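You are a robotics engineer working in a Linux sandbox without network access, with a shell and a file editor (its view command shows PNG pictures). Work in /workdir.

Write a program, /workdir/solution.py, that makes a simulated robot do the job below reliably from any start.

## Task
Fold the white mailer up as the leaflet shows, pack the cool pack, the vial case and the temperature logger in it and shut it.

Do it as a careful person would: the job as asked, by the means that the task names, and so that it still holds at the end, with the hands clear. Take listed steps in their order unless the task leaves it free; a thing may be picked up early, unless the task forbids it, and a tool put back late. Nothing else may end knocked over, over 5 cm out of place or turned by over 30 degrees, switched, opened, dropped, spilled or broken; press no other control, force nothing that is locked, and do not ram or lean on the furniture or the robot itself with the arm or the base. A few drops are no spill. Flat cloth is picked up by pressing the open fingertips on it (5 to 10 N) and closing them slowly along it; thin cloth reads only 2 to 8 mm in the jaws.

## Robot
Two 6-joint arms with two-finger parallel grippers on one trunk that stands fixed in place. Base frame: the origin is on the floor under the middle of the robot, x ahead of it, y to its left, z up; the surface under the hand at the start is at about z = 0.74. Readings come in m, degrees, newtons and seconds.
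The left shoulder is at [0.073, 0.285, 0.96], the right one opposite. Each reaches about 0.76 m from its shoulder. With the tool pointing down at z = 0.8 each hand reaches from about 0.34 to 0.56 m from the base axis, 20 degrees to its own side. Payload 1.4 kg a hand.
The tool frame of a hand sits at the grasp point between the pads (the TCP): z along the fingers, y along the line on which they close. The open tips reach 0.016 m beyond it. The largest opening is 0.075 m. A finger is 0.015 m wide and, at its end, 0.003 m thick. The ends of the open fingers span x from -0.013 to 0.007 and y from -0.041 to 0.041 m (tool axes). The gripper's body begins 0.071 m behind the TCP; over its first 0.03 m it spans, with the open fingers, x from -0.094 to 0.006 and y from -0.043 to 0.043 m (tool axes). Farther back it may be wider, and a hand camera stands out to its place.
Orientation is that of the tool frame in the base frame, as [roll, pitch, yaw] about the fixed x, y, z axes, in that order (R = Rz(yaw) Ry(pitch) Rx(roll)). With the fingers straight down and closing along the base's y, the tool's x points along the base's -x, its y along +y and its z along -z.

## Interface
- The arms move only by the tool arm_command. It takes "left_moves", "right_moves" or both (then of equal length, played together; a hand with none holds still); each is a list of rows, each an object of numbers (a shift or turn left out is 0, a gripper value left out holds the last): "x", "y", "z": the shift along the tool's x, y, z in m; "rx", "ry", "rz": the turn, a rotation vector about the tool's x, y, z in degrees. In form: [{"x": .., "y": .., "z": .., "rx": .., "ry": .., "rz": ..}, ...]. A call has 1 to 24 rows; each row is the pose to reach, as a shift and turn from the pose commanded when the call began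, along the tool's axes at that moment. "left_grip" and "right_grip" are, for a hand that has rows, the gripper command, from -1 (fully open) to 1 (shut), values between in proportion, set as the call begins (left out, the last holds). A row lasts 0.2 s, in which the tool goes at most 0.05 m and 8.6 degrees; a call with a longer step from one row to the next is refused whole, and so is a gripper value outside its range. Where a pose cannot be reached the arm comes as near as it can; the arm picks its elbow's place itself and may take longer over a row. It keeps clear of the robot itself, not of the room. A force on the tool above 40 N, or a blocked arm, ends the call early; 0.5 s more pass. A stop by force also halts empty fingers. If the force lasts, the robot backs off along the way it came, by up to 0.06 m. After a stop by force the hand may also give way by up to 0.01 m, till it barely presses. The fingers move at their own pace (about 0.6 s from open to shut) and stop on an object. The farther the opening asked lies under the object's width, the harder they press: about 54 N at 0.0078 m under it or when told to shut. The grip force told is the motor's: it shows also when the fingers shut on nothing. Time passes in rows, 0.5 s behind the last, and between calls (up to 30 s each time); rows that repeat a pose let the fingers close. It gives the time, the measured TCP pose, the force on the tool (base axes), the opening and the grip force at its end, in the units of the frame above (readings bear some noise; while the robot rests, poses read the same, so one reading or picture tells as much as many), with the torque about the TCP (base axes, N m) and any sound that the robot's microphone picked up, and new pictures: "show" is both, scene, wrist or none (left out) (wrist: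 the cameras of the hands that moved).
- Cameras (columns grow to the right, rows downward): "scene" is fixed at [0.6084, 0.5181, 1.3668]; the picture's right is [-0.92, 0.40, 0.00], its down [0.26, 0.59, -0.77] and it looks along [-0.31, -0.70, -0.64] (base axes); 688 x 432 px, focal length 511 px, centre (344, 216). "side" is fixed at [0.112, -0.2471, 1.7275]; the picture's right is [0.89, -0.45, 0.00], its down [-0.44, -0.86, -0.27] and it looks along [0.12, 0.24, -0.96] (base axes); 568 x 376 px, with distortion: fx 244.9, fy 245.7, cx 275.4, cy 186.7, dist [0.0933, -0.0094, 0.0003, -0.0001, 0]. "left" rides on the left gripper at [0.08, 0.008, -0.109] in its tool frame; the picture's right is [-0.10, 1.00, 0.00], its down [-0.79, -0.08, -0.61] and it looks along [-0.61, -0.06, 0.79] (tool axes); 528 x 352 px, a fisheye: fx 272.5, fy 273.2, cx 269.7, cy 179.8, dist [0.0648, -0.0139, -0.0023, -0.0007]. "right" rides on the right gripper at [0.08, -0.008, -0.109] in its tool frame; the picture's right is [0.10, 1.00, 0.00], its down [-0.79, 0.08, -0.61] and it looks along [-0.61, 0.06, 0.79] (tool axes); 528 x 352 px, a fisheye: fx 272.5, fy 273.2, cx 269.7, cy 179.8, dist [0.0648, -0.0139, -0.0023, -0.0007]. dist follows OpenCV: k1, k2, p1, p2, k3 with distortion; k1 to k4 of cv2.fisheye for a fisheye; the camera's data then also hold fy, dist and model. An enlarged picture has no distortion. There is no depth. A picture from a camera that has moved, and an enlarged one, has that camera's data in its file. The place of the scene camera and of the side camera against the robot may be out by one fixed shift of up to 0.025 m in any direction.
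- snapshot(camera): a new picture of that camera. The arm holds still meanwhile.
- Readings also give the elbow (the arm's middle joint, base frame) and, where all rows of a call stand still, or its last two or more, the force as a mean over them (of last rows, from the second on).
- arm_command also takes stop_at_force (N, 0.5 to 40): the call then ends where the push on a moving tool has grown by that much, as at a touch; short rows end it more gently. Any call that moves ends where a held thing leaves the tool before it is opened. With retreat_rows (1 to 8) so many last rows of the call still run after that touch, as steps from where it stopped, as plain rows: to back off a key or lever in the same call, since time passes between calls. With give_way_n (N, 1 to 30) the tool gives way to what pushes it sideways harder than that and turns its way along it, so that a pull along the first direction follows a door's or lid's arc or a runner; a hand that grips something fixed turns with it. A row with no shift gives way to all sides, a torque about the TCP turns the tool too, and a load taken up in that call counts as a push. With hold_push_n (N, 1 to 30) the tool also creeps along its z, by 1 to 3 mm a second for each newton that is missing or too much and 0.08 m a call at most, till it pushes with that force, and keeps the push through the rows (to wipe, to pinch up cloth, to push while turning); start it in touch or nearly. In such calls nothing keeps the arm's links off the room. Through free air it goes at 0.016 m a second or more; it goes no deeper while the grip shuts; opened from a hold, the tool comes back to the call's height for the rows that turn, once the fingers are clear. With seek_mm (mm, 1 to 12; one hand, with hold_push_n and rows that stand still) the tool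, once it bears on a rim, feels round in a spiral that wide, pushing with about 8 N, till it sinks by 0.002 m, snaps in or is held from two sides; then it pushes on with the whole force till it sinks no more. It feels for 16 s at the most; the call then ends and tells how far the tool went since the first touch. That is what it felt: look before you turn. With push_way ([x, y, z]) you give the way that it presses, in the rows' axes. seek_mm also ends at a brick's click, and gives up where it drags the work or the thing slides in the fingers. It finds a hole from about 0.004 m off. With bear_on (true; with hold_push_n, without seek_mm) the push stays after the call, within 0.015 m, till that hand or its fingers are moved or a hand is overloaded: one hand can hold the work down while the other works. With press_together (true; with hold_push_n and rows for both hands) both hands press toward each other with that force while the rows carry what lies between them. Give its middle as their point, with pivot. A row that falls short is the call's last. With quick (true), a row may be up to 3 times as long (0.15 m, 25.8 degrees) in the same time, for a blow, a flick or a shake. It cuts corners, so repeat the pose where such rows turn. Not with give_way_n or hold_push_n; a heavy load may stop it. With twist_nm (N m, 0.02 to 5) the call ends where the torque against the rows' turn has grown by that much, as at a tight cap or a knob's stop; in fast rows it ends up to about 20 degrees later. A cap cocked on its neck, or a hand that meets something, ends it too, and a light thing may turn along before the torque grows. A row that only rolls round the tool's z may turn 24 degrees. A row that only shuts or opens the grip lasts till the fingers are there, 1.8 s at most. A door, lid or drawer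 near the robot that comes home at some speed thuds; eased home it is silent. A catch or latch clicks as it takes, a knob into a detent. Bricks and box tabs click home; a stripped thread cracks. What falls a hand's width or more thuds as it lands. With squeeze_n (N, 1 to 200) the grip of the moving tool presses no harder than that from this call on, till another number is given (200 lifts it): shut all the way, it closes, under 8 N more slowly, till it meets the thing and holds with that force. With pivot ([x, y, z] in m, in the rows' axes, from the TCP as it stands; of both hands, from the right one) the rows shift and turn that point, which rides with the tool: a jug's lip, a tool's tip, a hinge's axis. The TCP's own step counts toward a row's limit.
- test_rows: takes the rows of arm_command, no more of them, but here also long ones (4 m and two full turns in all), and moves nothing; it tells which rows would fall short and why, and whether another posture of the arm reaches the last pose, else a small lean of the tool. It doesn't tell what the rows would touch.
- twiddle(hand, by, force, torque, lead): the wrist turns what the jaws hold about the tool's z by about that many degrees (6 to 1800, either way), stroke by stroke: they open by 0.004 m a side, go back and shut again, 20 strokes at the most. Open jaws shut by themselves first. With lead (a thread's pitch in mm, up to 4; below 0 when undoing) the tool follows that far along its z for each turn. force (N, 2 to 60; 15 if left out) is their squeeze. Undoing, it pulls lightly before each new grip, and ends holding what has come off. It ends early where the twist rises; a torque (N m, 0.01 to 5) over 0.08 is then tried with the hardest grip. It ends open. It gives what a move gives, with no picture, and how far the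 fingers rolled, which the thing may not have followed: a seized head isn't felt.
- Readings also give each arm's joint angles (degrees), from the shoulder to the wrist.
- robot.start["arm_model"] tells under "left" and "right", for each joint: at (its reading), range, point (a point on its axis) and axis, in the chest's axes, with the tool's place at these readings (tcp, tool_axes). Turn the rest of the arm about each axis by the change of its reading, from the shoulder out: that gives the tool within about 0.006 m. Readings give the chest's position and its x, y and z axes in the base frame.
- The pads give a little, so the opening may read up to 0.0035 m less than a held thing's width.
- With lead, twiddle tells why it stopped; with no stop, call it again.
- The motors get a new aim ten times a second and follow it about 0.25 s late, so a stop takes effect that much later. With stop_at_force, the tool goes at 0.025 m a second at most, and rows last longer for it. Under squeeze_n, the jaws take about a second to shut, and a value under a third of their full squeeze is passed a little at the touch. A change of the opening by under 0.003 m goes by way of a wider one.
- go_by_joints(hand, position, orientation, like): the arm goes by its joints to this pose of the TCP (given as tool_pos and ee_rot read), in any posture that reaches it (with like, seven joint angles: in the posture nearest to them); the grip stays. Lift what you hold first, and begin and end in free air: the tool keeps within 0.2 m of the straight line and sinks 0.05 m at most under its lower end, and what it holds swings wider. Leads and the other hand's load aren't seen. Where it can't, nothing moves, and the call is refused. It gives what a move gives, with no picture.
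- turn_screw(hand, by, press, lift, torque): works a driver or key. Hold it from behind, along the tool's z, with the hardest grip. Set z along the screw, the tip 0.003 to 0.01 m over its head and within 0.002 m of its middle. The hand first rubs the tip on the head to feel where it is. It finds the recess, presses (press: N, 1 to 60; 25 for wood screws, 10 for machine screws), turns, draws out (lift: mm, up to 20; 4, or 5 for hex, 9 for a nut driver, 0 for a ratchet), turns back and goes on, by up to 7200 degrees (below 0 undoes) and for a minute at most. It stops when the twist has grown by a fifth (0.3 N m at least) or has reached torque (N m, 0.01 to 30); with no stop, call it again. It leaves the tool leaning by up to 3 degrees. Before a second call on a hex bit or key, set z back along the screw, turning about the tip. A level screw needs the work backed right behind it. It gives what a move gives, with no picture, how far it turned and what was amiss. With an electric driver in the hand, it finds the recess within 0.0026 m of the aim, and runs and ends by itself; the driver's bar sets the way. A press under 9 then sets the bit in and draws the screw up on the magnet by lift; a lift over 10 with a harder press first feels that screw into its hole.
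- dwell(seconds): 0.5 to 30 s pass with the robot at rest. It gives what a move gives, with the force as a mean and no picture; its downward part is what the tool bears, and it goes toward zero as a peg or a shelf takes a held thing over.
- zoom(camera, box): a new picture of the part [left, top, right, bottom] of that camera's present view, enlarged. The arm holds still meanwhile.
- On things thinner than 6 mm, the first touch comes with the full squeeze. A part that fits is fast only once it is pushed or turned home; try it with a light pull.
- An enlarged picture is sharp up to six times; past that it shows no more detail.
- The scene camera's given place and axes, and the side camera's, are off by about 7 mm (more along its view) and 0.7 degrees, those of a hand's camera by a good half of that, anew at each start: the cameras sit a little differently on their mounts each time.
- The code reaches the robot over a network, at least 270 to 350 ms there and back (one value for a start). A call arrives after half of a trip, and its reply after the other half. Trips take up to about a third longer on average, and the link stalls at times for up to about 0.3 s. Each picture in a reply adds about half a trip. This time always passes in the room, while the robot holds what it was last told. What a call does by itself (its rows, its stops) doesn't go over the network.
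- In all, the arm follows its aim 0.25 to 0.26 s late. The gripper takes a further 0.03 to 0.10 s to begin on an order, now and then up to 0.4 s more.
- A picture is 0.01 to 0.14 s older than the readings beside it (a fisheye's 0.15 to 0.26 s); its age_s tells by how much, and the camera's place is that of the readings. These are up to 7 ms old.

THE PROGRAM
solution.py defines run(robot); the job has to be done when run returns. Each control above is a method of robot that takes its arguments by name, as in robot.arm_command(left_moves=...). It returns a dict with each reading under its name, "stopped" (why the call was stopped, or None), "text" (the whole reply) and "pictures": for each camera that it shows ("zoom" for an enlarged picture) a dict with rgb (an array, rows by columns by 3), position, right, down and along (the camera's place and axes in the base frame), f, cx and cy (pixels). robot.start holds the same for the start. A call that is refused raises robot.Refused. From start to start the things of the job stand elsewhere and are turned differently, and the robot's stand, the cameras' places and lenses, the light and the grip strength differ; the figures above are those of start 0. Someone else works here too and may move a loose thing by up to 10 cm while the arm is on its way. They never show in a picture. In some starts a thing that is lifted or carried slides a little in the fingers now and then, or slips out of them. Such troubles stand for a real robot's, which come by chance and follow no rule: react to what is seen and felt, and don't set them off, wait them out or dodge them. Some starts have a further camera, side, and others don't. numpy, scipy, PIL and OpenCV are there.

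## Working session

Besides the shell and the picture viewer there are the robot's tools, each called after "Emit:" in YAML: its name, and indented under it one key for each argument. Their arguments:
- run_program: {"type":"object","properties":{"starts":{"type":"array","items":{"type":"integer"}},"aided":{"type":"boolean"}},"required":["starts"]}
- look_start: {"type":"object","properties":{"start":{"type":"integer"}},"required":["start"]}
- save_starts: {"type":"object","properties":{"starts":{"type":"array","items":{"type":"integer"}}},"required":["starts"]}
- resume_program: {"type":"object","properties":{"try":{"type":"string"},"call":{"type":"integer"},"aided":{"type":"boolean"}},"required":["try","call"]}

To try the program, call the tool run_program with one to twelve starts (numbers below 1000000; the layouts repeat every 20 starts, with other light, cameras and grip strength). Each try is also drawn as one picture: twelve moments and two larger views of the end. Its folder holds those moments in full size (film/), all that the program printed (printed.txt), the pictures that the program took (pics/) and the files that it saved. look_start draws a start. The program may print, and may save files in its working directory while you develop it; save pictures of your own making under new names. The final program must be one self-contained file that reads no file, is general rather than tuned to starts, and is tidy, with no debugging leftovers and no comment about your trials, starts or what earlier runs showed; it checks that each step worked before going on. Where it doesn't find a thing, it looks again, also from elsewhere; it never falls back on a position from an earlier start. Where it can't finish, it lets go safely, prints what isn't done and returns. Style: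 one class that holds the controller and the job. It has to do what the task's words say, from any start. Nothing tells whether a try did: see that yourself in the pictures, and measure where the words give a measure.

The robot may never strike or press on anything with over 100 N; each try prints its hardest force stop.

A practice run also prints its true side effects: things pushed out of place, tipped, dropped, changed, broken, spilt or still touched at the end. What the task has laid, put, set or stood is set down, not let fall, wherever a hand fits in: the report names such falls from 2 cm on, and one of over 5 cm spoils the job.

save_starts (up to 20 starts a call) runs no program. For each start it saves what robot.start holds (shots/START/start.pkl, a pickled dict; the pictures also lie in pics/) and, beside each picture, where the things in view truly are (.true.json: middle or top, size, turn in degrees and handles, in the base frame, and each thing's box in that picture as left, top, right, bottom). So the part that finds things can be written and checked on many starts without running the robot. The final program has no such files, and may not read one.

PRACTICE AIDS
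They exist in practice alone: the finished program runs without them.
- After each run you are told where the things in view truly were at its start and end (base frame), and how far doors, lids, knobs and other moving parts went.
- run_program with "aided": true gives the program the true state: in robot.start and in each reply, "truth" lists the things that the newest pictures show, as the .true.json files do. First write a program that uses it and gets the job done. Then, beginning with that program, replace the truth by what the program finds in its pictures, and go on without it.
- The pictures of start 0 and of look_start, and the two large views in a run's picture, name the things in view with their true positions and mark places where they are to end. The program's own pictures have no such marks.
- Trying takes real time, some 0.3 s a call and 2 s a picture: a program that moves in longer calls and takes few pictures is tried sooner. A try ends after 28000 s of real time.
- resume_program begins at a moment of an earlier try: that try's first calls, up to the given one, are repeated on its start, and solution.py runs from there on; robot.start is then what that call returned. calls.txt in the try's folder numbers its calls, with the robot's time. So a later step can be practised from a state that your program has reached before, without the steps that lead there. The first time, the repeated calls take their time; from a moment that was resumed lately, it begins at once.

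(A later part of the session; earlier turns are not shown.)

Emit:
run_program:
  starts: [1,8,38,21,42,44,46,49,50,51,52,57]
  aided: true

```text
start 1: the program ran to its end; ended at 1172 s after 490 calls; force stops 0; side effects: none; picture: runs/065_start1/film.png
truly, at the start (base frame, m): white mailer middle [0.376, -0.155, 0.741], turned -87.0 degrees; cool pack middle [0.49, 0.167, 0.748], turned -37.0 degrees; white mailer inside top [0.38, -0.154, 0.743], turned -87.0 degrees; vial case middle [0.527, -0.344, 0.749], turned 169.0 degrees; temperature logger middle [0.292, -0.343, 0.748], turned 163.0 degrees; white mailer left front ear middle [0.29, -0.047, 0.741], turned to -0.0 degrees (shut 90.0, open 0.0); white mailer left wall top middle [0.367, 0.001, 0.741], turned to -0.0 degrees (shut 90.0, open 0.0); white mailer left inner wall middle [0.365, 0.033, 0.741], turned to -0.0 degrees (shut 90.0, open 0.0); white mailer left outer wall middle [0.369, -0.032, 0.741], turned to -0.0 degrees (shut 90.0, open 0.0); white mailer right front ear middle [0.303, -0.271, 0.741], turned to -0.0 degrees (shut 90.0, open 0.0); white mailer front wall middle [0.295, -0.159, 0.741], turned to 0.0 degrees (shut 90.0, open 0.0); white mailer left back ear middle [0.449, -0.038, 0.741], turned to 0.0 degrees (shut 90.0, open 0.0); white mailer right outer wall middle [0.383, -0.277, 0.741], turned to -0.0 degrees (shut 90.0, open 0.0); white mailer right wall top middle [0.385, -0.31, 0.741], turned to -0.0 degrees (shut 90.0, open 0.0); white mailer right inner wall middle [0.387, -0.342, 0.741], turned to -0.0 degrees (shut 90.0, open 0.0); white mailer back wall middle [0.457, -0.15, 0.741], turned to -0.0 degrees (shut 90.0, open 0.0)
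truly, at the end (base frame, m): white mailer middle [0.427, -0.044, 0.741], turned -90.0 degrees; cool pack middle [0.43, 0.004, 0.751], turned -95.0 degrees; vial case middle [0.429, -0.048, 0.752], turned 90.0 degrees; temperature logger middle [0.423, -0.097, 0.751], turned 90.0 degrees; white mailer right wall top middle [0.427, -0.135, 0.801], turned to 81.2 degrees (shut 90.0, open 0.0); white mailer left wall top middle [0.427, 0.046, 0.8], turned to 94.9 degrees (shut 90.0, open 0.0); white mailer left front ear middle [0.398, 0.046, 0.77], turned to 89.4 degrees (shut 90.0, open 0.0); white mailer right front ear middle [0.398, -0.134, 0.77], turned to 89.4 degrees (shut 90.0, open 0.0); white mailer left lid wing middle [0.43, 0.038, 0.777], turned to 88.9 degrees (shut 90.0, open 0.0); white mailer right lid wing middle [0.43, -0.127, 0.777], turned to 89.2 degrees (shut 90.0, open 0.0); white mailer left outer wall middle [0.427, 0.049, 0.771], turned to 89.5 degrees (shut 90.0, open 0.0); white mailer right outer wall middle [0.427, -0.138, 0.771], turned to 89.6 degrees (shut 90.0, open 0.0); white mailer right inner wall middle [0.427, -0.131, 0.773], turned to 98.0 degrees (shut 90.0, open 0.0); white mailer left inner wall middle [0.427, 0.042, 0.771], turned to 84.4 degrees (shut 90.0, open 0.0); white mailer left back ear middle [0.456, 0.046, 0.77], turned to 89.4 degrees (shut 90.0, open 0.0); white mailer right back ear middle [0.456, -0.134, 0.77], turned to 89.4 degrees (shut 90.0, open 0.0)
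truly, parts that move: white mailer left front ear turns from 90 (shut) to 0 (open) degrees: -0 at the start, -72.9 to 160.9 on the way, 89.4 at the end; white mailer left wall top turns from 90 (shut) to 0 (open) degrees: -0 at the start, -0 to 95.7 on the way, 94.9 at the end; white mailer left inner wall turns from 90 (shut) to 0 (open) degrees: -0 at the start, -0 to 109.9 on the way, 84.4 at the end; white mailer left outer wall turns from 90 (shut) to 0 (open) degrees: -0 at the start, -0.3 to 90.5 on the way, 89.5 at the end; white mailer right front ear turns from 90 (shut) to 0 (open) degrees: -0 at the start, -72.9 to 167 on the way, 89.4 at the end; white mailer front wall turns from 90 (shut) to 0 (open) degrees: 0 at the start, 0 to 159.6 on the way, 88.5 at the end; white mailer left back ear turns from 90 (shut) to 0 (open) degrees: 0 at the start, -57.9 to 160.2 on the way, 89.4 at the end; white mailer right outer wall turns from 90 (shut) to 0 (open) degrees: -0 at the start, -0.6 to 90.5 on the way, 89.6 at the end

start 8: the program ran to its end; ended at 1137 s after 487 calls; force stops 0; side effects: none; picture: runs/065_start8/film.png
truly, at the start (base frame, m): white mailer middle [0.47, -0.135, 0.741], turned -84.0 degrees; cool pack middle [0.577, 0.156, 0.748], turned -59.0 degrees; white mailer inside top [0.474, -0.135, 0.743], turned -84.0 degrees; vial case middle [0.673, -0.313, 0.749], turned 69.0 degrees; temperature logger middle [0.668, -0.401, 0.748], turned -25.0 degrees; white mailer right front ear middle [0.403, -0.256, 0.741], turned to -0.0 degrees (shut 90.0, open 0.0); white mailer right wall top middle [0.487, -0.29, 0.741], turned to -0.0 degrees (shut 90.0, open 0.0); white mailer right outer wall middle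 [0.484, -0.257, 0.741], turned to -0.0 degrees (shut 90.0, open 0.0); white mailer left front ear middle [0.379, -0.032, 0.741], turned to -0.0 degrees (shut 90.0, open 0.0); white mailer right inner wall middle [0.491, -0.322, 0.741], turned to -0.0 degrees (shut 90.0, open 0.0); white mailer front wall middle [0.39, -0.144, 0.741], turned to 0.0 degrees (shut 90.0, open 0.0); white mailer left inner wall middle [0.449, 0.051, 0.741], turned to -0.0 degrees (shut 90.0, open 0.0); white mailer left wall top middle [0.453, 0.02, 0.741], turned to -0.0 degrees (shut 90.0, open 0.0); white mailer left outer wall middle [0.457, -0.013, 0.741], turned to -0.0 degrees (shut 90.0, open 0.0); white mailer right back ear middle [0.562, -0.238, 0.741], turned to 0.0 degrees (shut 90.0, open 0.0); white mailer back wall middle [0.551, -0.126, 0.741], turned to -0.0 degrees (shut 90.0, open 0.0)
truly, at the end (base frame, m): white mailer middle [0.416, -0.041, 0.741], turned -89.0 degrees; cool pack middle [0.412, 0.002, 0.751], turned -90.0 degrees; white mailer inside top [0.42, -0.041, 0.743], turned -89.0 degrees; vial case middle [0.418, -0.047, 0.752], turned 91.0 degrees; temperature logger middle [0.416, -0.092, 0.751], turned -89.0 degrees; white mailer left wall top middle [0.415, 0.049, 0.801], turned to 82.9 degrees (shut 90.0, open 0.0); white mailer right wall top middle [0.418, -0.131, 0.801], turned to 81.3 degrees (shut 90.0, open 0.0); white mailer left lid wing middle [0.416, 0.041, 0.779], turned to 89.0 degrees (shut 90.0, open 0.0); white mailer right lid wing middle [0.418, -0.123, 0.779], turned to 90.3 degrees (shut 90.0, open 0.0); white mailer left front ear middle [0.385, 0.048, 0.771], turned to 89.4 degrees (shut 90.0, open 0.0); white mailer left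 outer wall middle [0.415, 0.052, 0.771], turned to 89.6 degrees (shut 90.0, open 0.0); white mailer right outer wall middle [0.418, -0.135, 0.771], turned to 89.6 degrees (shut 90.0, open 0.0); white mailer left inner wall middle [0.415, 0.045, 0.773], turned to 96.3 degrees (shut 90.0, open 0.0); white mailer right inner wall middle [0.418, -0.128, 0.773], turned to 97.9 degrees (shut 90.0, open 0.0); white mailer left back ear middle [0.444, 0.049, 0.769], turned to 89.5 degrees (shut 90.0, open 0.0); white mailer lid middle [0.417, -0.041, 0.8], turned to 89.1 degrees (shut 90.0, open 0.0)
truly, parts that move: white mailer right front ear turns from 90 (shut) to 0 (open) degrees: -0 at the start, -68.9 to 167.1 on the way, 89.4 at the end; white mailer right wall top turns from 90 (shut) to 0 (open) degrees: -0 at the start, -0 to 96.7 on the way, 81.3 at the end; white mailer right outer wall turns from 90 (shut) to 0 (open) degrees: -0 at the start, -0.6 to 90.5 on the way, 89.6 at the end; white mailer left front ear turns from 90 (shut) to 0 (open) degrees: -0 at the start, -68.9 to 167.4 on the way, 89.4 at the end; white mailer right inner wall turns from 90 (shut) to 0 (open) degrees: -0 at the start, -0.1 to 109.5 on the way, 97.9 at the end; white mailer front wall turns from 90 (shut) to 0 (open) degrees: 0 at the start, 0 to 158.7 on the way, 86.7 at the end; white mailer left inner wall turns from 90 (shut) to 0 (open) degrees: -0 at the start, -0 to 108.4 on the way, 96.3 at the end; white mailer left wall top turns from 90 (shut) to 0 (open) degrees: -0 at the start, -0 to 96.5 on the way, 82.9 at the end

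start 38: the program ran to its end; ended at 1267 s after 492 calls; force stops 0; side effects: none; picture: runs/065_start38/film.png
truly, at the start (base frame, m): white mailer middle [0.432, -0.085, 0.741], turned -67.0 degrees; cool pack middle [0.625, 0.25, 0.748], turned -14.0 degrees; white mailer inside top [0.436, -0.083, 0.743], turned -67.0 degrees; vial case middle [0.618, -0.338, 0.749], turned -64.0 degrees; temperature logger middle [0.452, -0.386, 0.748], turned 26.0 degrees; white mailer left front ear middle [0.315, -0.013, 0.741], turned to -0.0 degrees (shut 90.0, open 0.0); white mailer left inner wall middle [0.358, 0.088, 0.741], turned to -0.0 degrees (shut 90.0, open 0.0); white mailer left wall top middle [0.37, 0.058, 0.741], turned to -0.0 degrees (shut 90.0, open 0.0); white mailer left outer wall middle [0.383, 0.028, 0.741], turned to -0.0 degrees (shut 90.0, open 0.0); white mailer left back ear middle [0.461, 0.05, 0.741], turned to 0.0 degrees (shut 90.0, open 0.0); white mailer front wall middle [0.358, -0.117, 0.741], turned to 0.0 degrees (shut 90.0, open 0.0); white mailer back wall middle [0.507, -0.053, 0.741], turned to -0.0 degrees (shut 90.0, open 0.0); white mailer left lid wing middle [0.539, 0.074, 0.741], turned to 0.0 degrees (shut 90.0, open 0.0); white mailer right front ear middle [0.404, -0.22, 0.741], turned to -0.0 degrees (shut 90.0, open 0.0); white mailer lid middle [0.58, -0.021, 0.741], turned to -0.0 degrees (shut 90.0, open 0.0); white mailer right outer wall middle [0.481, -0.198, 0.741], turned to -0.0 degrees (shut 90.0, open 0.0)
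truly, at the end (base frame, m): white mailer middle [0.34, 0.09, 0.741], turned -134.0 degrees; cool pack middle [0.352, 0.082, 0.751], turned -133.0 degrees; white mailer inside top [0.343, 0.087, 0.743], turned -134.0 degrees; vial case middle [0.325, 0.052, 0.752], turned -134.0 degrees; temperature logger middle [0.297, 0.033, 0.751], turned -134.0 degrees; white mailer tuck flap middle [0.393, 0.039, 0.924], turned to 19.6 degrees (shut 90.0, open 0.0); white mailer left lid wing middle [0.436, 0.12, 0.853], turned to 73.3 degrees (shut 90.0, open 0.0); white mailer lid middle [0.39, 0.042, 0.849], turned to -2.2 degrees (shut 90.0, open 0.0); white mailer left inner wall middle [0.411, 0.164, 0.803], turned to 64.2 degrees (shut 90.0, open 0.0); white mailer right lid wing middle [0.318, -0.002, 0.853], turned to 92.7 degrees (shut 90.0, open 0.0); white mailer left wall top middle [0.431, 0.184, 0.791], turned to 46.4 degrees (shut 90.0, open 0.0); white mailer left back ear middle [0.427, 0.132, 0.772], turned to 88.5 degrees (shut 90.0, open 0.0); white mailer left front ear middle [0.382, 0.176, 0.77], turned to 85.0 degrees (shut 90.0, open 0.0); white mailer back wall middle [0.38, 0.051, 0.771], turned to 82.1 degrees (shut 90.0, open 0.0); white mailer left outer wall middle [0.418, 0.17, 0.764], turned to 50.5 degrees (shut 90.0, open 0.0); white mailer front wall middle [0.303, 0.126, 0.771], turned to 88.5 degrees (shut 90.0, open 0.0)
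truly, parts that move: white mailer left front ear turns from 90 (shut) to 0 (open) degrees: -0 at the start, -71.2 to 160.2 on the way, 85 at the end; white mailer left inner wall turns from 90 (shut) to 0 (open) degrees: -0 at the start, -0.3 to 109.8 on the way, 64.2 at the end; white mailer left wall top turns from 90 (shut) to 0 (open) degrees: -0 at the start, -0 to 86.1 on the way, 46.4 at the end; white mailer left outer wall turns from 90 (shut) to 0 (open) degrees: -0 at the start, -0.2 to 90.5 on the way, 50.5 at the end; white mailer left back ear turns from 90 (shut) to 0 (open) degrees: 0 at the start, -49.7 to 156.6 on the way, 88.5 at the end; white mailer front wall turns from 90 (shut) to 0 (open) degrees: 0 at the start, 0 to 159.2 on the way, 88.5 at the end; white mailer back wall turns from 90 (shut) to 0 (open) degrees: -0 at the start, -0.1 to 154.6 on the way, 82.1 at the end; white mailer left lid wing turns from 90 (shut) to 0 (open) degrees: 0 at the start, 0 to 172 on the way, 73.3 at the end

start 21: the program ran to its end; ended at 1154 s after 470 calls; force stops 0; side effects: none; picture: runs/065_start21/film.png
truly, at the start (base frame, m): white mailer middle [0.376, -0.155, 0.741], turned -87.0 degrees; cool pack middle [0.49, 0.167, 0.748], turned -37.0 degrees; white mailer inside top [0.38, -0.154, 0.743], turned -87.0 degrees; vial case middle [0.527, -0.344, 0.749], turned 169.0 degrees; temperature logger middle [0.292, -0.344, 0.748], turned 163.0 degrees; white mailer left front ear middle [0.29, -0.047, 0.741], turned to -0.0 degrees (shut 90.0, open 0.0); white mailer left inner wall middle [0.365, 0.033, 0.741], turned to -0.0 degrees (shut 90.0, open 0.0); white mailer left wall top middle [0.367, 0.001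, 0.741], turned to -0.0 degrees (shut 90.0, open 0.0); white mailer left outer wall middle [0.369, -0.032, 0.741], turned to -0.0 degrees (shut 90.0, open 0.0); white mailer front wall middle [0.295, -0.159, 0.741], turned to 0.0 degrees (shut 90.0, open 0.0); white mailer left back ear middle [0.449, -0.038, 0.741], turned to 0.0 degrees (shut 90.0, open 0.0); white mailer right front ear middle [0.303, -0.272, 0.741], turned to -0.0 degrees (shut 90.0, open 0.0); white mailer right wall top middle [0.385, -0.31, 0.741], turned to -0.0 degrees (shut 90.0, open 0.0); white mailer right outer wall middle [0.383, -0.278, 0.741], turned to -0.0 degrees (shut 90.0, open 0.0); white mailer right inner wall middle [0.387, -0.342, 0.741], turned to -0.0 degrees (shut 90.0, open 0.0); white mailer back wall middle [0.457, -0.15, 0.741], turned to -0.0 degrees (shut 90.0, open 0.0)
truly, at the end (base frame, m): white mailer middle [0.434, -0.035, 0.741], turned -89.0 degrees; cool pack middle [0.433, 0.015, 0.751], turned -91.0 degrees; white mailer inside top [0.438, -0.035, 0.743], turned -89.0 degrees; vial case middle [0.435, -0.039, 0.752], turned 90.0 degrees; temperature logger middle [0.431, -0.086, 0.751], turned 91.0 degrees; white mailer left wall top middle [0.433, 0.055, 0.801], turned to 80.0 degrees (shut 90.0, open 0.0); white mailer right wall top middle [0.435, -0.126, 0.801], turned to 80.9 degrees (shut 90.0, open 0.0); white mailer left lid wing middle [0.434, 0.047, 0.777], turned to 89.0 degrees (shut 90.0, open 0.0); white mailer left outer wall middle [0.433, 0.058, 0.771], turned to 89.6 degrees (shut 90.0, open 0.0); white mailer right outer wall middle [0.435, -0.129, 0.771], turned to 89.6 degrees (shut 90.0, open 0.0); white mailer right lid wing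 middle [0.436, -0.116, 0.777], turned to 94.3 degrees (shut 90.0, open 0.0); white mailer left front ear middle [0.403, 0.054, 0.77], turned to 89.5 degrees (shut 90.0, open 0.0); white mailer left inner wall middle [0.433, 0.051, 0.773], turned to 99.2 degrees (shut 90.0, open 0.0); white mailer right inner wall middle [0.435, -0.122, 0.773], turned to 98.3 degrees (shut 90.0, open 0.0); white mailer left back ear middle [0.461, 0.055, 0.769], turned to 89.5 degrees (shut 90.0, open 0.0); white mailer lid middle [0.434, -0.035, 0.798], turned to 91.3 degrees (shut 90.0, open 0.0)
truly, parts that move: white mailer left front ear turns from 90 (shut) to 0 (open) degrees: -0 at the start, -73.6 to 160.9 on the way, 89.5 at the end; white mailer left inner wall turns from 90 (shut) to 0 (open) degrees: -0 at the start, -0 to 110.1 on the way, 99.2 at the end; white mailer left wall top turns from 90 (shut) to 0 (open) degrees: -0 at the start, -0.2 to 96.1 on the way, 80 at the end; white mailer left outer wall turns from 90 (shut) to 0 (open) degrees: -0 at the start, -0.2 to 90.5 on the way, 89.6 at the end; white mailer front wall turns from 90 (shut) to 0 (open) degrees: 0 at the start, 0 to 159.9 on the way, 89.1 at the end; white mailer left back ear turns from 90 (shut) to 0 (open) degrees: 0 at the start, -67.8 to 160 on the way, 89.5 at the end; white mailer right front ear turns from 90 (shut) to 0 (open) degrees: -0 at the start, -73.6 to 163.6 on the way, 89.4 at the end; white mailer right wall top turns from 90 (shut) to 0 (open) degrees: -0 at the start, -0 to 98.2 on the way, 80.9 at the end

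start 42: the program ran to its end; ended at 1205 s after 514 calls; force stops 0; side effects: none; picture: runs/065_start42/film.png
truly, at the start (base frame, m): white mailer middle [0.269, -0.108, 0.741], turned -65.0 degrees; cool pack middle [0.514, 0.158, 0.748], turned 38.0 degrees; white mailer inside top [0.273, -0.107, 0.743], turned -65.0 degrees; vial case middle [0.371, -0.366, 0.749], turned -70.0 degrees; temperature logger middle [0.315, -0.437, 0.748], turned 92.0 degrees; white mailer left back ear middle [0.293, 0.027, 0.741], turned to 0.0 degrees (shut 90.0, open 0.0); white mailer left outer wall middle [0.217, 0.003, 0.741], turned to -0.0 degrees (shut 90.0, open 0.0); white mailer left wall top middle [0.203, 0.033, 0.741], turned to -0.0 degrees (shut 90.0, open 0.0); white mailer left lid wing middle [0.371, 0.054, 0.741], turned to 0.0 degrees (shut 90.0, open 0.0); white mailer back wall middle [0.342, -0.074, 0.741], turned to -0.0 degrees (shut 90.0, open 0.0); white mailer left inner wall middle [0.189, 0.062, 0.741], turned to -0.0 degrees (shut 90.0, open 0.0); white mailer left front ear middle [0.149, -0.04, 0.741], turned to -0.0 degrees (shut 90.0, open 0.0); white mailer lid middle [0.414, -0.04, 0.741], turned to -0.0 degrees (shut 90.0, open 0.0); white mailer front wall middle [0.196, -0.142, 0.741], turned to 0.0 degrees (shut 90.0, open 0.0); white mailer tuck flap middle [0.483, -0.008, 0.741], turned to -0.0 degrees (shut 90.0, open 0.0); white mailer right back ear middle [0.389, -0.176, 0.741], turned to 0.0 degrees (shut 90.0, open 0.0)
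truly, at the end (base frame, m): white mailer middle [0.411, -0.043, 0.741], turned -91.0 degrees; vial case middle [0.41, -0.048, 0.752], turned -91.0 degrees; temperature logger middle [0.405, -0.093, 0.751], turned 90.0 degrees; white mailer left wall top middle [0.412, 0.047, 0.801], turned to 81.8 degrees (shut 90.0, open 0.0); white mailer right wall top middle [0.409, -0.134, 0.801], turned to 82.6 degrees (shut 90.0, open 0.0); white mailer left lid wing middle [0.413, 0.039, 0.777], turned to 89.0 degrees (shut 90.0, open 0.0); white mailer right front ear middle [0.379, -0.133, 0.771], turned to 89.4 degrees (shut 90.0, open 0.0); white mailer right lid wing middle [0.41, -0.126, 0.777], turned to 89.0 degrees (shut 90.0, open 0.0); white mailer left outer wall middle [0.412, 0.05, 0.771], turned to 89.6 degrees (shut 90.0, open 0.0); white mailer right outer wall middle [0.409, -0.137, 0.771], turned to 89.6 degrees (shut 90.0, open 0.0); white mailer left inner wall middle [0.412, 0.043, 0.773], turned to 97.4 degrees (shut 90.0, open 0.0); white mailer right inner wall middle [0.409, -0.13, 0.773], turned to 96.6 degrees (shut 90.0, open 0.0); white mailer left back ear middle [0.441, 0.046, 0.769], turned to 89.5 degrees (shut 90.0, open 0.0); white mailer right back ear middle [0.438, -0.134, 0.769], turned to 89.5 degrees (shut 90.0, open 0.0); white mailer lid middle [0.411, -0.043, 0.798], turned to 91.3 degrees (shut 90.0, open 0.0); white mailer front wall middle [0.358, -0.042, 0.771], turned to 86.6 degrees (shut 90.0, open 0.0)
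truly, parts that move: white mailer left back ear turns from 90 (shut) to 0 (open) degrees: 0 at the start, -73.1 to 160.4 on the way, 89.5 at the end; white mailer left outer wall turns from 90 (shut) to 0 (open) degrees: -0 at the start, -0.2 to 90.4 on the way, 89.6 at the end; white mailer left wall top turns from 90 (shut) to 0 (open) degrees: -0 at the start, -0 to 98.3 on the way, 81.8 at the end; white mailer left lid wing turns from 90 (shut) to 0 (open) degrees: 0 at the start, 0 to 172 on the way, 89 at the end; white mailer back wall turns from 90 (shut) to 0 (open) degrees: -0 at the start, -0.1 to 161.3 on the way, 91.3 at the end; white mailer left inner wall turns from 90 (shut) to 0 (open) degrees: -0 at the start, -0.2 to 110.1 on the way, 97.4 at the end; white mailer left front ear turns from 90 (shut) to 0 (open) degrees: -0 at the start, -73.6 to 158.9 on the way, 89.4 at the end; white mailer lid turns from 90 (shut) to 0 (open) degrees: -0 at the start, -17.7 to 91.4 on the way, 91.3 at the end

start 44: the program ran to its end; ended at 1158 s after 482 calls; force stops 0; side effects: none; picture: runs/065_start44/film.png
truly, at the start (base frame, m): white mailer middle [0.292, 0.051, 0.741], turned -78.0 degrees; cool pack middle [0.415, 0.298, 0.748], turned 109.0 degrees; white mailer inside top [0.296, 0.052, 0.743], turned -78.0 degrees; vial case middle [0.453, -0.26, 0.749], turned -10.0 degrees; temperature logger middle [0.519, -0.137, 0.748], turned -74.0 degrees; white mailer right inner wall middle [0.332, -0.132, 0.741], turned to -0.0 degrees (shut 90.0, open 0.0); white mailer right wall top middle [0.325, -0.101, 0.741], turned to -0.0 degrees (shut 90.0, open 0.0); white mailer right outer wall middle [0.318,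 -0.069, 0.741], turned to -0.0 degrees (shut 90.0, open 0.0); white mailer right back ear middle [0.393, -0.042, 0.741], turned to 0.0 degrees (shut 90.0, open 0.0); white mailer left outer wall middle [0.265, 0.171, 0.741], turned to -0.0 degrees (shut 90.0, open 0.0); white mailer right front ear middle [0.238, -0.076, 0.741], turned to -0.0 degrees (shut 90.0, open 0.0); white mailer left back ear middle [0.345, 0.178, 0.741], turned to 0.0 degrees (shut 90.0, open 0.0); white mailer left wall top middle [0.258, 0.204, 0.741], turned to -0.0 degrees (shut 90.0, open 0.0); white mailer back wall middle [0.371, 0.069, 0.741], turned to -0.0 degrees (shut 90.0, open 0.0); white mailer left front ear middle [0.19, 0.144, 0.741], turned to -0.0 degrees (shut 90.0, open 0.0); white mailer left inner wall middle [0.252, 0.235, 0.741], turned to -0.0 degrees (shut 90.0, open 0.0)
truly, at the end (base frame, m): white mailer middle [0.416, 0.002, 0.741], turned -88.0 degrees; cool pack middle [0.414, 0.047, 0.751], turned 91.0 degrees; white mailer inside top [0.42, 0.003, 0.743], turned -88.0 degrees; vial case middle [0.419, -0.002, 0.752], turned -90.0 degrees; temperature logger middle [0.416, -0.049, 0.751], turned -87.0 degrees; white mailer left wall top middle [0.413, 0.093, 0.8], turned to 93.9 degrees (shut 90.0, open 0.0); white mailer right wall top middle [0.42, -0.088, 0.801], turned to 79.9 degrees (shut 90.0, open 0.0); white mailer left lid wing middle [0.416, 0.085, 0.777], turned to 89.1 degrees (shut 90.0, open 0.0); white mailer left outer wall middle [0.413, 0.096, 0.771], turned to 89.5 degrees (shut 90.0, open 0.0); white mailer left front ear middle [0.384, 0.091, 0.77], turned to 89.4 degrees (shut 90.0, open 0.0); white mailer right front ear middle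 [0.39, -0.089, 0.77], turned to 89.4 degrees (shut 90.0, open 0.0); white mailer right outer wall middle [0.42, -0.091, 0.771], turned to 89.6 degrees (shut 90.0, open 0.0); white mailer right lid wing middle [0.422, -0.079, 0.777], turned to 92.1 degrees (shut 90.0, open 0.0); white mailer left inner wall middle [0.413, 0.089, 0.771], turned to 85.4 degrees (shut 90.0, open 0.0); white mailer right inner wall middle [0.42, -0.084, 0.773], turned to 99.3 degrees (shut 90.0, open 0.0); white mailer left back ear middle [0.442, 0.094, 0.77], turned to 89.4 degrees (shut 90.0, open 0.0)
truly, parts that move: white mailer right inner wall turns from 90 (shut) to 0 (open) degrees: -0 at the start, -0.1 to 110.7 on the way, 99.3 at the end; white mailer right wall top turns from 90 (shut) to 0 (open) degrees: -0 at the start, -0 to 95.5 on the way, 79.9 at the end; white mailer right outer wall turns from 90 (shut) to 0 (open) degrees: -0 at the start, -0.9 to 90.5 on the way, 89.6 at the end; white mailer right back ear turns from 90 (shut) to 0 (open) degrees: 0 at the start, -56.1 to 160 on the way, 89.4 at the end; white mailer left outer wall turns from 90 (shut) to 0 (open) degrees: -0 at the start, -0.2 to 90.5 on the way, 89.5 at the end; white mailer right front ear turns from 90 (shut) to 0 (open) degrees: -0 at the start, -70.6 to 165.9 on the way, 89.4 at the end; white mailer left back ear turns from 90 (shut) to 0 (open) degrees: 0 at the start, -56.1 to 159.6 on the way, 89.4 at the end; white mailer left wall top turns from 90 (shut) to 0 (open) degrees: -0 at the start, -0 to 94.9 on the way, 93.9 at the end

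start 46: the program ran to its end; ended at 1082 s after 466 calls; force stops 0; side effects: none; picture: runs/065_start46/film.png
truly, at the start (base frame, m): white mailer middle [0.377, 0.053, 0.741], turned -105.0 degrees; cool pack middle [0.417, 0.419, 0.748], turned -11.0 degrees; white mailer inside top [0.381, 0.052, 0.743], turned -105.0 degrees; vial case middle [0.556, -0.183, 0.749], turned -130.0 degrees; temperature logger middle [0.43, -0.269, 0.748], turned -24.0 degrees; white mailer right wall top middle [0.337, -0.098, 0.741], turned to -0.0 degrees (shut 90.0, open 0.0); white mailer right inner wall middle [0.329, -0.129, 0.741], turned to -0.0 degrees (shut 90.0, open 0.0); white mailer right outer wall middle [0.346, -0.066, 0.741], turned to -0.0 degrees (shut 90.0, open 0.0); white mailer right front ear middle [0.271, -0.036, 0.741], turned to -0.0 degrees (shut 90.0, open 0.0); white mailer right back ear middle [0.425, -0.077, 0.741], turned to 0.0 degrees (shut 90.0, open 0.0); white mailer left front ear middle [0.329, 0.182, 0.741], turned to -0.0 degrees (shut 90.0, open 0.0); white mailer front wall middle [0.299, 0.073, 0.741], turned to 0.0 degrees (shut 90.0, open 0.0); white mailer right lid wing middle [0.506, -0.089, 0.741], turned to 0.0 degrees (shut 90.0, open 0.0); white mailer back wall middle [0.456, 0.032, 0.741], turned to -0.0 degrees (shut 90.0, open 0.0); white mailer left outer wall middle [0.409, 0.171, 0.741], turned to -0.0 degrees (shut 90.0, open 0.0); white mailer left wall top middle [0.417, 0.203, 0.741], turned to -0.0 degrees (shut 90.0, open 0.0)
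truly, at the end (base frame, m): white mailer middle [0.416, 0.0, 0.741], turned -89.0 degrees; cool pack middle [0.409, 0.047, 0.751], turned -89.0 degrees; white mailer inside top [0.42, 0.001, 0.743], turned -89.0 degrees; vial case middle [0.421, -0.003, 0.752], turned -90.0 degrees; temperature logger middle [0.416, -0.05, 0.751], turned -89.0 degrees; white mailer right wall top middle [0.418, -0.09, 0.801], turned to 80.2 degrees (shut 90.0, open 0.0); white mailer left wall top middle [0.414, 0.091, 0.801], turned to 81.7 degrees (shut 90.0, open 0.0); white mailer right front ear middle [0.388, -0.09, 0.77], turned to 89.4 degrees (shut 90.0, open 0.0); white mailer right outer wall middle [0.418, -0.093, 0.771], turned to 89.6 degrees (shut 90.0, open 0.0); white mailer right lid wing middle [0.419, -0.08, 0.777], turned to 95.2 degrees (shut 90.0, open 0.0); white mailer left lid wing middle [0.416, 0.083, 0.777], turned to 89.1 degrees (shut 90.0, open 0.0); white mailer right inner wall middle [0.418, -0.086, 0.773], turned to 99.0 degrees (shut 90.0, open 0.0); white mailer left outer wall middle [0.414, 0.094, 0.771], turned to 89.6 degrees (shut 90.0, open 0.0); white mailer left front ear middle [0.385, 0.09, 0.77], turned to 89.4 degrees (shut 90.0, open 0.0); white mailer left inner wall middle [0.414, 0.087, 0.773], turned to 97.6 degrees (shut 90.0, open 0.0); white mailer right back ear middle [0.446, -0.089, 0.769], turned to 89.5 degrees (shut 90.0, open 0.0)
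truly, parts that move: white mailer right wall top turns from 90 (shut) to 0 (open) degrees: -0 at the start, -0.5 to 97.5 on the way, 80.2 at the end; white mailer right inner wall turns from 90 (shut) to 0 (open) degrees: -0 at the start, -0.1 to 109.5 on the way, 99 at the end; white mailer right outer wall turns from 90 (shut) to 0 (open) degrees: -0 at the start, -0.8 to 90.5 on the way, 89.6 at the end; white mailer right front ear turns from 90 (shut) to 0 (open) degrees: -0 at the start, -57.9 to 167.1 on the way, 89.4 at the end; white mailer right back ear turns from 90 (shut) to 0 (open) degrees: 0 at the start, -60.6 to 156.3 on the way, 89.5 at the end; white mailer left front ear turns from 90 (shut) to 0 (open) degrees: -0 at the start, -57.9 to 167.1 on the way, 89.4 at the end; white mailer front wall turns from 90 (shut) to 0 (open) degrees: 0 at the start, 0 to 155.7 on the way, 88.3 at the end; white mailer right lid wing turns from 90 (shut) to 0 (open) degrees: 0 at the start, 0 to 172 on the way, 95.2 at the end

start 49: the program ran to its end; ended at 1157 s after 485 calls; force stops 0; side effects: none; picture: runs/065_start49/film.png
truly, at the start (base frame, m): white mailer middle [0.355, 0.002, 0.741], turned -94.0 degrees; cool pack middle [0.512, 0.362, 0.748], turned 169.0 degrees; white mailer inside top [0.359, 0.002, 0.743], turned -94.0 degrees; vial case middle [0.294, -0.297, 0.749], turned 171.0 degrees; temperature logger middle [0.497, -0.34, 0.748], turned 153.0 degrees; white mailer left front ear middle [0.284, 0.12, 0.741], turned to -0.0 degrees (shut 90.0, open 0.0); white mailer left outer wall middle [0.364, 0.125, 0.741], turned to -0.0 degrees (shut 90.0, open 0.0); white mailer left wall top middle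 [0.367, 0.157, 0.741], turned to -0.0 degrees (shut 90.0, open 0.0); white mailer front wall middle [0.275, 0.008, 0.741], turned to 0.0 degrees (shut 90.0, open 0.0); white mailer left inner wall middle [0.369, 0.189, 0.741], turned to -0.0 degrees (shut 90.0, open 0.0); white mailer right wall top middle [0.344, -0.153, 0.741], turned to -0.0 degrees (shut 90.0, open 0.0); white mailer right inner wall middle [0.342, -0.185, 0.741], turned to -0.0 degrees (shut 90.0, open 0.0); white mailer left back ear middle [0.443, 0.108, 0.741], turned to 0.0 degrees (shut 90.0, open 0.0); white mailer right outer wall middle [0.346, -0.121, 0.741], turned to -0.0 degrees (shut 90.0, open 0.0); white mailer right front ear middle [0.268, -0.104, 0.741], turned to -0.0 degrees (shut 90.0, open 0.0); white mailer back wall middle [0.436, -0.004, 0.741], turned to -0.0 degrees (shut 90.0, open 0.0)
truly, at the end (base frame, m): white mailer middle [0.398, 0.002, 0.741], turned -89.0 degrees; cool pack middle [0.397, 0.049, 0.751], turned 86.0 degrees; white mailer inside top [0.402, 0.002, 0.743], turned -89.0 degrees; vial case middle [0.4, -0.002, 0.752], turned 90.0 degrees; temperature logger middle [0.393, -0.049, 0.751], turned 92.0 degrees; white mailer right wall top middle [0.399, -0.088, 0.801], turned to 79.4 degrees (shut 90.0, open 0.0); white mailer left wall top middle [0.396, 0.092, 0.8], turned to 94.4 degrees (shut 90.0, open 0.0); white mailer left lid wing middle [0.398, 0.084, 0.777], turned to 89.0 degrees (shut 90.0, open 0.0); white mailer right lid wing middle [0.4, -0.08, 0.777], turned to 89.0 degrees (shut 90.0, open 0.0); white mailer left outer wall middle [0.396, 0.095, 0.771], turned to 89.6 degrees (shut 90.0, open 0.0); white mailer right outer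 wall middle [0.399, -0.092, 0.771], turned to 89.6 degrees (shut 90.0, open 0.0); white mailer left front ear middle [0.367, 0.092, 0.77], turned to 89.4 degrees (shut 90.0, open 0.0); white mailer right front ear middle [0.37, -0.089, 0.77], turned to 89.5 degrees (shut 90.0, open 0.0); white mailer right inner wall middle [0.399, -0.084, 0.773], turned to 99.8 degrees (shut 90.0, open 0.0); white mailer left inner wall middle [0.396, 0.088, 0.771], turned to 84.9 degrees (shut 90.0, open 0.0); white mailer left back ear middle [0.425, 0.092, 0.769], turned to 89.5 degrees (shut 90.0, open 0.0)
truly, parts that move: white mailer left front ear turns from 90 (shut) to 0 (open) degrees: -0 at the start, -74.8 to 164 on the way, 89.4 at the end; white mailer left outer wall turns from 90 (shut) to 0 (open) degrees: -0 at the start, -0.2 to 90.5 on the way, 89.6 at the end; white mailer left wall top turns from 90 (shut) to 0 (open) degrees: -0 at the start, -0 to 96.7 on the way, 94.4 at the end; white mailer front wall turns from 90 (shut) to 0 (open) degrees: 0 at the start, 0 to 160.2 on the way, 89.1 at the end; white mailer left inner wall turns from 90 (shut) to 0 (open) degrees: -0 at the start, -0.1 to 109.3 on the way, 84.9 at the end; white mailer right wall top turns from 90 (shut) to 0 (open) degrees: -0 at the start, -0 to 97.3 on the way, 79.4 at the end; white mailer right inner wall turns from 90 (shut) to 0 (open) degrees: -0 at the start, -0.1 to 110.4 on the way, 99.8 at the end; white mailer left back ear turns from 90 (shut) to 0 (open) degrees: 0 at the start, -61.3 to 155.1 on the way, 89.5 at the end

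start 50: the program ran to its end; ended at 1653 s after 657 calls; force stops 0; side effects: none; picture: runs/065_start50/film.png
truly, at the start (base frame, m): white mailer middle [0.374, -0.055, 0.741], turned -82.0 degrees; cool pack middle [0.53, 0.356, 0.748], turned 88.0 degrees; white mailer inside top [0.378, -0.055, 0.743], turned -82.0 degrees; vial case middle [0.598, -0.363, 0.749], turned 16.0 degrees; temperature logger middle [0.552, -0.227, 0.748], turned -59.0 degrees; white mailer left wall top middle [0.352, 0.099, 0.741], turned to -0.0 degrees (shut 90.0, open 0.0); white mailer left inner wall middle [0.347, 0.131, 0.741], turned to -0.0 degrees (shut 90.0, open 0.0); white mailer left outer wall middle [0.357, 0.067, 0.741], turned to -0.0 degrees (shut 90.0, open 0.0); white mailer left front ear middle [0.279, 0.045, 0.741], turned to -0.0 degrees (shut 90.0, open 0.0); white mailer right front ear middle [0.312, -0.178, 0.741], turned to -0.0 degrees (shut 90.0, open 0.0); white mailer left back ear middle [0.437, 0.068, 0.741], turned to 0.0 degrees (shut 90.0, open 0.0); white mailer front wall middle [0.294, -0.067, 0.741], turned to 0.0 degrees (shut 90.0, open 0.0); white mailer right outer wall middle [0.392, -0.177, 0.741], turned to -0.0 degrees (shut 90.0, open 0.0); white mailer right wall top middle [0.397, -0.209, 0.741], turned to -0.0 degrees (shut 90.0, open 0.0); white mailer right inner wall middle [0.401, -0.241, 0.741], turned to -0.0 degrees (shut 90.0, open 0.0); white mailer right back ear middle [0.469, -0.155, 0.741], turned to 0.0 degrees (shut 90.0, open 0.0)
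truly, at the end (base frame, m): white mailer middle [0.416, -0.009, 0.741], turned -91.0 degrees; cool pack middle [0.405, 0.046, 0.751], turned 90.0 degrees; white mailer inside top [0.42, -0.009, 0.743], turned -91.0 degrees; vial case middle [0.402, -0.011, 0.752], turned 89.0 degrees; temperature logger middle [0.396, -0.074, 0.751], turned -99.0 degrees; white mailer right lid wing middle [0.45, -0.093, 0.848], turned to 85.8 degrees (shut 90.0, open 0.0); white mailer left lid wing middle [0.452, 0.075, 0.848], turned to 84.9 degrees (shut 90.0, open 0.0); white mailer left wall top middle [0.417, 0.081, 0.801], turned to 76.7 degrees (shut 90.0, open 0.0); white mailer right wall top middle [0.415, -0.099, 0.801], turned to 76.3 degrees (shut 90.0, open 0.0); white mailer tuck flap middle [0.444, -0.009, 0.904], turned to 75.2 degrees (shut 90.0, open 0.0); white mailer left front ear middle [0.384, 0.082, 0.772], turned to 89.4 degrees (shut 90.0, open 0.0); white mailer right front ear middle [0.382, -0.099, 0.772], turned to 89.4 degrees (shut 90.0, open 0.0); white mailer left outer wall middle [0.417, 0.085, 0.771], turned to 89.6 degrees (shut 90.0, open 0.0); white mailer right outer wall middle [0.415, -0.102, 0.771], turned to 89.6 degrees (shut 90.0, open 0.0); white mailer left inner wall middle [0.417, 0.078, 0.773], turned to 102.4 degrees (shut 90.0, open 0.0); white mailer right inner wall middle [0.415, -0.095, 0.773], turned to 102.8 degrees (shut 90.0, open 0.0)
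truly, parts that move: white mailer left wall top turns from 90 (shut) to 0 (open) degrees: -0 at the start, -0 to 95.5 on the way, 76.7 at the end; white mailer left inner wall turns from 90 (shut) to 0 (open) degrees: -0 at the start, -0 to 109.6 on the way, 102.4 at the end; white mailer left outer wall turns from 90 (shut) to 0 (open) degrees: -0 at the start, -0.2 to 90.5 on the way, 89.6 at the end; white mailer left front ear turns from 90 (shut) to 0 (open) degrees: -0 at the start, -75 to 165.6 on the way, 89.4 at the end; white mailer right front ear turns from 90 (shut) to 0 (open) degrees: -0 at the start, -75 to 160.8 on the way, 89.4 at the end; white mailer left back ear turns from 90 (shut) to 0 (open) degrees: 0 at the start, -63.8 to 160.7 on the way, 89.4 at the end; white mailer front wall turns from 90 (shut) to 0 (open) degrees: 0 at the start, 0 to 160.3 on the way, 81.8 at the end; white mailer right outer wall turns from 90 (shut) to 0 (open) degrees: -0 at the start, -0.7 to 90.5 on the way, 89.6 at the end
Trying again for a packed vial case: the right hand can't reach that far
While letting go: the right hand can't reach that far
Trying again for a shut lid: stopped in row 3 (right hand): the arm was blocked (hand on something outside); the commanded pose is now the measured one
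Trying again for a shut lid: the mailer doesn't slide into place
Trying again for a shut lid: the mailer doesn't slide into place
Trying again for a shut lid: the mailer doesn't slide into place

start 51: the program ran to its end; ended at 1145 s after 494 calls; force stops 0; side effects: none; picture: runs/065_start51/film.png
truly, at the start (base frame, m): white mailer middle [0.38, -0.052, 0.741], turned -65.0 degrees; cool pack middle [0.352, 0.28, 0.748], turned 64.0 degrees; white mailer inside top [0.383, -0.05, 0.743], turned -65.0 degrees; vial case middle [0.624, -0.385, 0.749], turned -49.0 degrees; temperature logger middle [0.301, -0.242, 0.748], turned -100.0 degrees; white mailer left front ear middle [0.26, 0.016, 0.741], turned to -0.0 degrees (shut 90.0, open 0.0); white mailer right front ear middle [0.355, -0.187, 0.741], turned to -0.0 degrees (shut 90.0, open 0.0); white mailer left outer wall middle [0.327, 0.059, 0.741], turned to -0.0 degrees (shut 90.0, open 0.0); white mailer left wall top middle [0.313, 0.089, 0.741], turned to -0.0 degrees (shut 90.0, open 0.0); white mailer left inner wall middle [0.3, 0.118, 0.741], turned to -0.0 degrees (shut 90.0, open 0.0); white mailer right outer wall middle [0.432, -0.163, 0.741], turned to -0.0 degrees (shut 90.0, open 0.0); white mailer right wall top middle [0.446, -0.193, 0.741], turned to -0.0 degrees (shut 90.0, open 0.0); white mailer front wall middle [0.306, -0.086, 0.741], turned to 0.0 degrees (shut 90.0, open 0.0); white mailer right inner wall middle [0.459, -0.222, 0.741], turned to -0.0 degrees (shut 90.0, open 0.0); white mailer left back ear middle [0.404, 0.084, 0.741], turned to 0.0 degrees (shut 90.0, open 0.0); white mailer right back ear middle [0.499, -0.12, 0.741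], turned to 0.0 degrees (shut 90.0, open 0.0)
truly, at the end (base frame, m): white mailer middle [0.415, -0.044, 0.741], turned -91.0 degrees; cool pack middle [0.412, 0.004, 0.751], turned 87.0 degrees; white mailer inside top [0.419, -0.044, 0.743], turned -91.0 degrees; vial case middle [0.413, -0.047, 0.752], turned -91.0 degrees; temperature logger middle [0.41, -0.094, 0.751], turned -90.0 degrees; white mailer right wall top middle [0.414, -0.134, 0.801], turned to 81.4 degrees (shut 90.0, open 0.0); white mailer left wall top middle [0.416, 0.046, 0.801], turned to 90.4 degrees (shut 90.0, open 0.0); white mailer right front ear middle [0.382, -0.134, 0.771], turned to 89.4 degrees (shut 90.0, open 0.0); white mailer left front ear middle [0.384, 0.047, 0.771], turned to 89.4 degrees (shut 90.0, open 0.0); white mailer right outer wall middle [0.414, -0.137, 0.771], turned to 89.6 degrees (shut 90.0, open 0.0); white mailer right lid wing middle [0.415, -0.124, 0.777], turned to 94.2 degrees (shut 90.0, open 0.0); white mailer left lid wing middle [0.417, 0.039, 0.777], turned to 89.0 degrees (shut 90.0, open 0.0); white mailer left outer wall middle [0.416, 0.05, 0.771], turned to 89.5 degrees (shut 90.0, open 0.0); white mailer right inner wall middle [0.414, -0.13, 0.773], turned to 97.8 degrees (shut 90.0, open 0.0); white mailer left inner wall middle [0.416, 0.043, 0.772], turned to 88.9 degrees (shut 90.0, open 0.0); white mailer right back ear middle [0.442, -0.134, 0.769], turned to 89.5 degrees (shut 90.0, open 0.0)
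truly, parts that move: white mailer left front ear turns from 90 (shut) to 0 (open) degrees: -0 at the start, -56 to 167.1 on the way, 89.4 at the end; white mailer right front ear turns from 90 (shut) to 0 (open) degrees: -0 at the start, -56 to 170 on the way, 89.4 at the end; white mailer left outer wall turns from 90 (shut) to 0 (open) degrees: -0 at the start, -0.2 to 90.5 on the way, 89.5 at the end; white mailer left wall top turns from 90 (shut) to 0 (open) degrees: -0 at the start, -0 to 97.5 on the way, 90.4 at the end; white mailer left inner wall turns from 90 (shut) to 0 (open) degrees: -0 at the start, -0.1 to 109.3 on the way, 88.9 at the end; white mailer right outer wall turns from 90 (shut) to 0 (open) degrees: -0 at the start, -0.6 to 90.6 on the way, 89.6 at the end; white mailer right wall top turns from 90 (shut) to 0 (open) degrees: -0 at the start, -0.4 to 97.6 on the way, 81.4 at the end; white mailer front wall turns from 90 (shut) to 0 (open) degrees: 0 at the start, 0 to 155 on the way, 85.1 at the end
Trying again for a lifted lid: stopped in row 7 (left hand): the arm was blocked (hand on something outside); the commanded pose is now the measured one

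start 52: the program ran to its end; ended at 1247 s after 532 calls; force stops 0; side effects: none; picture: runs/065_start52/film.png
truly, at the start (base frame, m): white mailer middle [0.38, -0.086, 0.741], turned -80.0 degrees; cool pack middle [0.42, 0.279, 0.748], turned 13.0 degrees; white mailer inside top [0.384, -0.085, 0.743], turned -80.0 degrees; vial case middle [0.581, -0.432, 0.749], turned 129.0 degrees; temperature logger middle [0.368, -0.372, 0.748], turned -21.0 degrees; white mailer right front ear middle [0.321, -0.211, 0.741], turned to -0.0 degrees (shut 90.0, open 0.0); white mailer right wall top middle [0.407, -0.239, 0.741], turned to -0.0 degrees (shut 90.0, open 0.0); white mailer left front ear middle [0.282, 0.011, 0.741], turned to -0.0 degrees (shut 90.0, open 0.0); white mailer right outer wall middle [0.401, -0.207, 0.741], turned to -0.0 degrees (shut 90.0, open 0.0); white mailer right inner wall middle [0.413, -0.271, 0.741], turned to -0.0 degrees (shut 90.0, open 0.0); white mailer left wall top middle [0.352, 0.068, 0.741], turned to -0.0 degrees (shut 90.0, open 0.0); white mailer left outer wall middle [0.358, 0.035, 0.741], turned to -0.0 degrees (shut 90.0, open 0.0); white mailer left inner wall middle [0.347, 0.099, 0.741], turned to -0.0 degrees (shut 90.0, open 0.0); white mailer front wall middle [0.3, -0.1, 0.741], turned to 0.0 degrees (shut 90.0, open 0.0); white mailer right back ear middle [0.478, -0.183, 0.741], turned to 0.0 degrees (shut 90.0, open 0.0); white mailer left back ear middle [0.438, 0.039, 0.741], turned to 0.0 degrees (shut 90.0, open 0.0)
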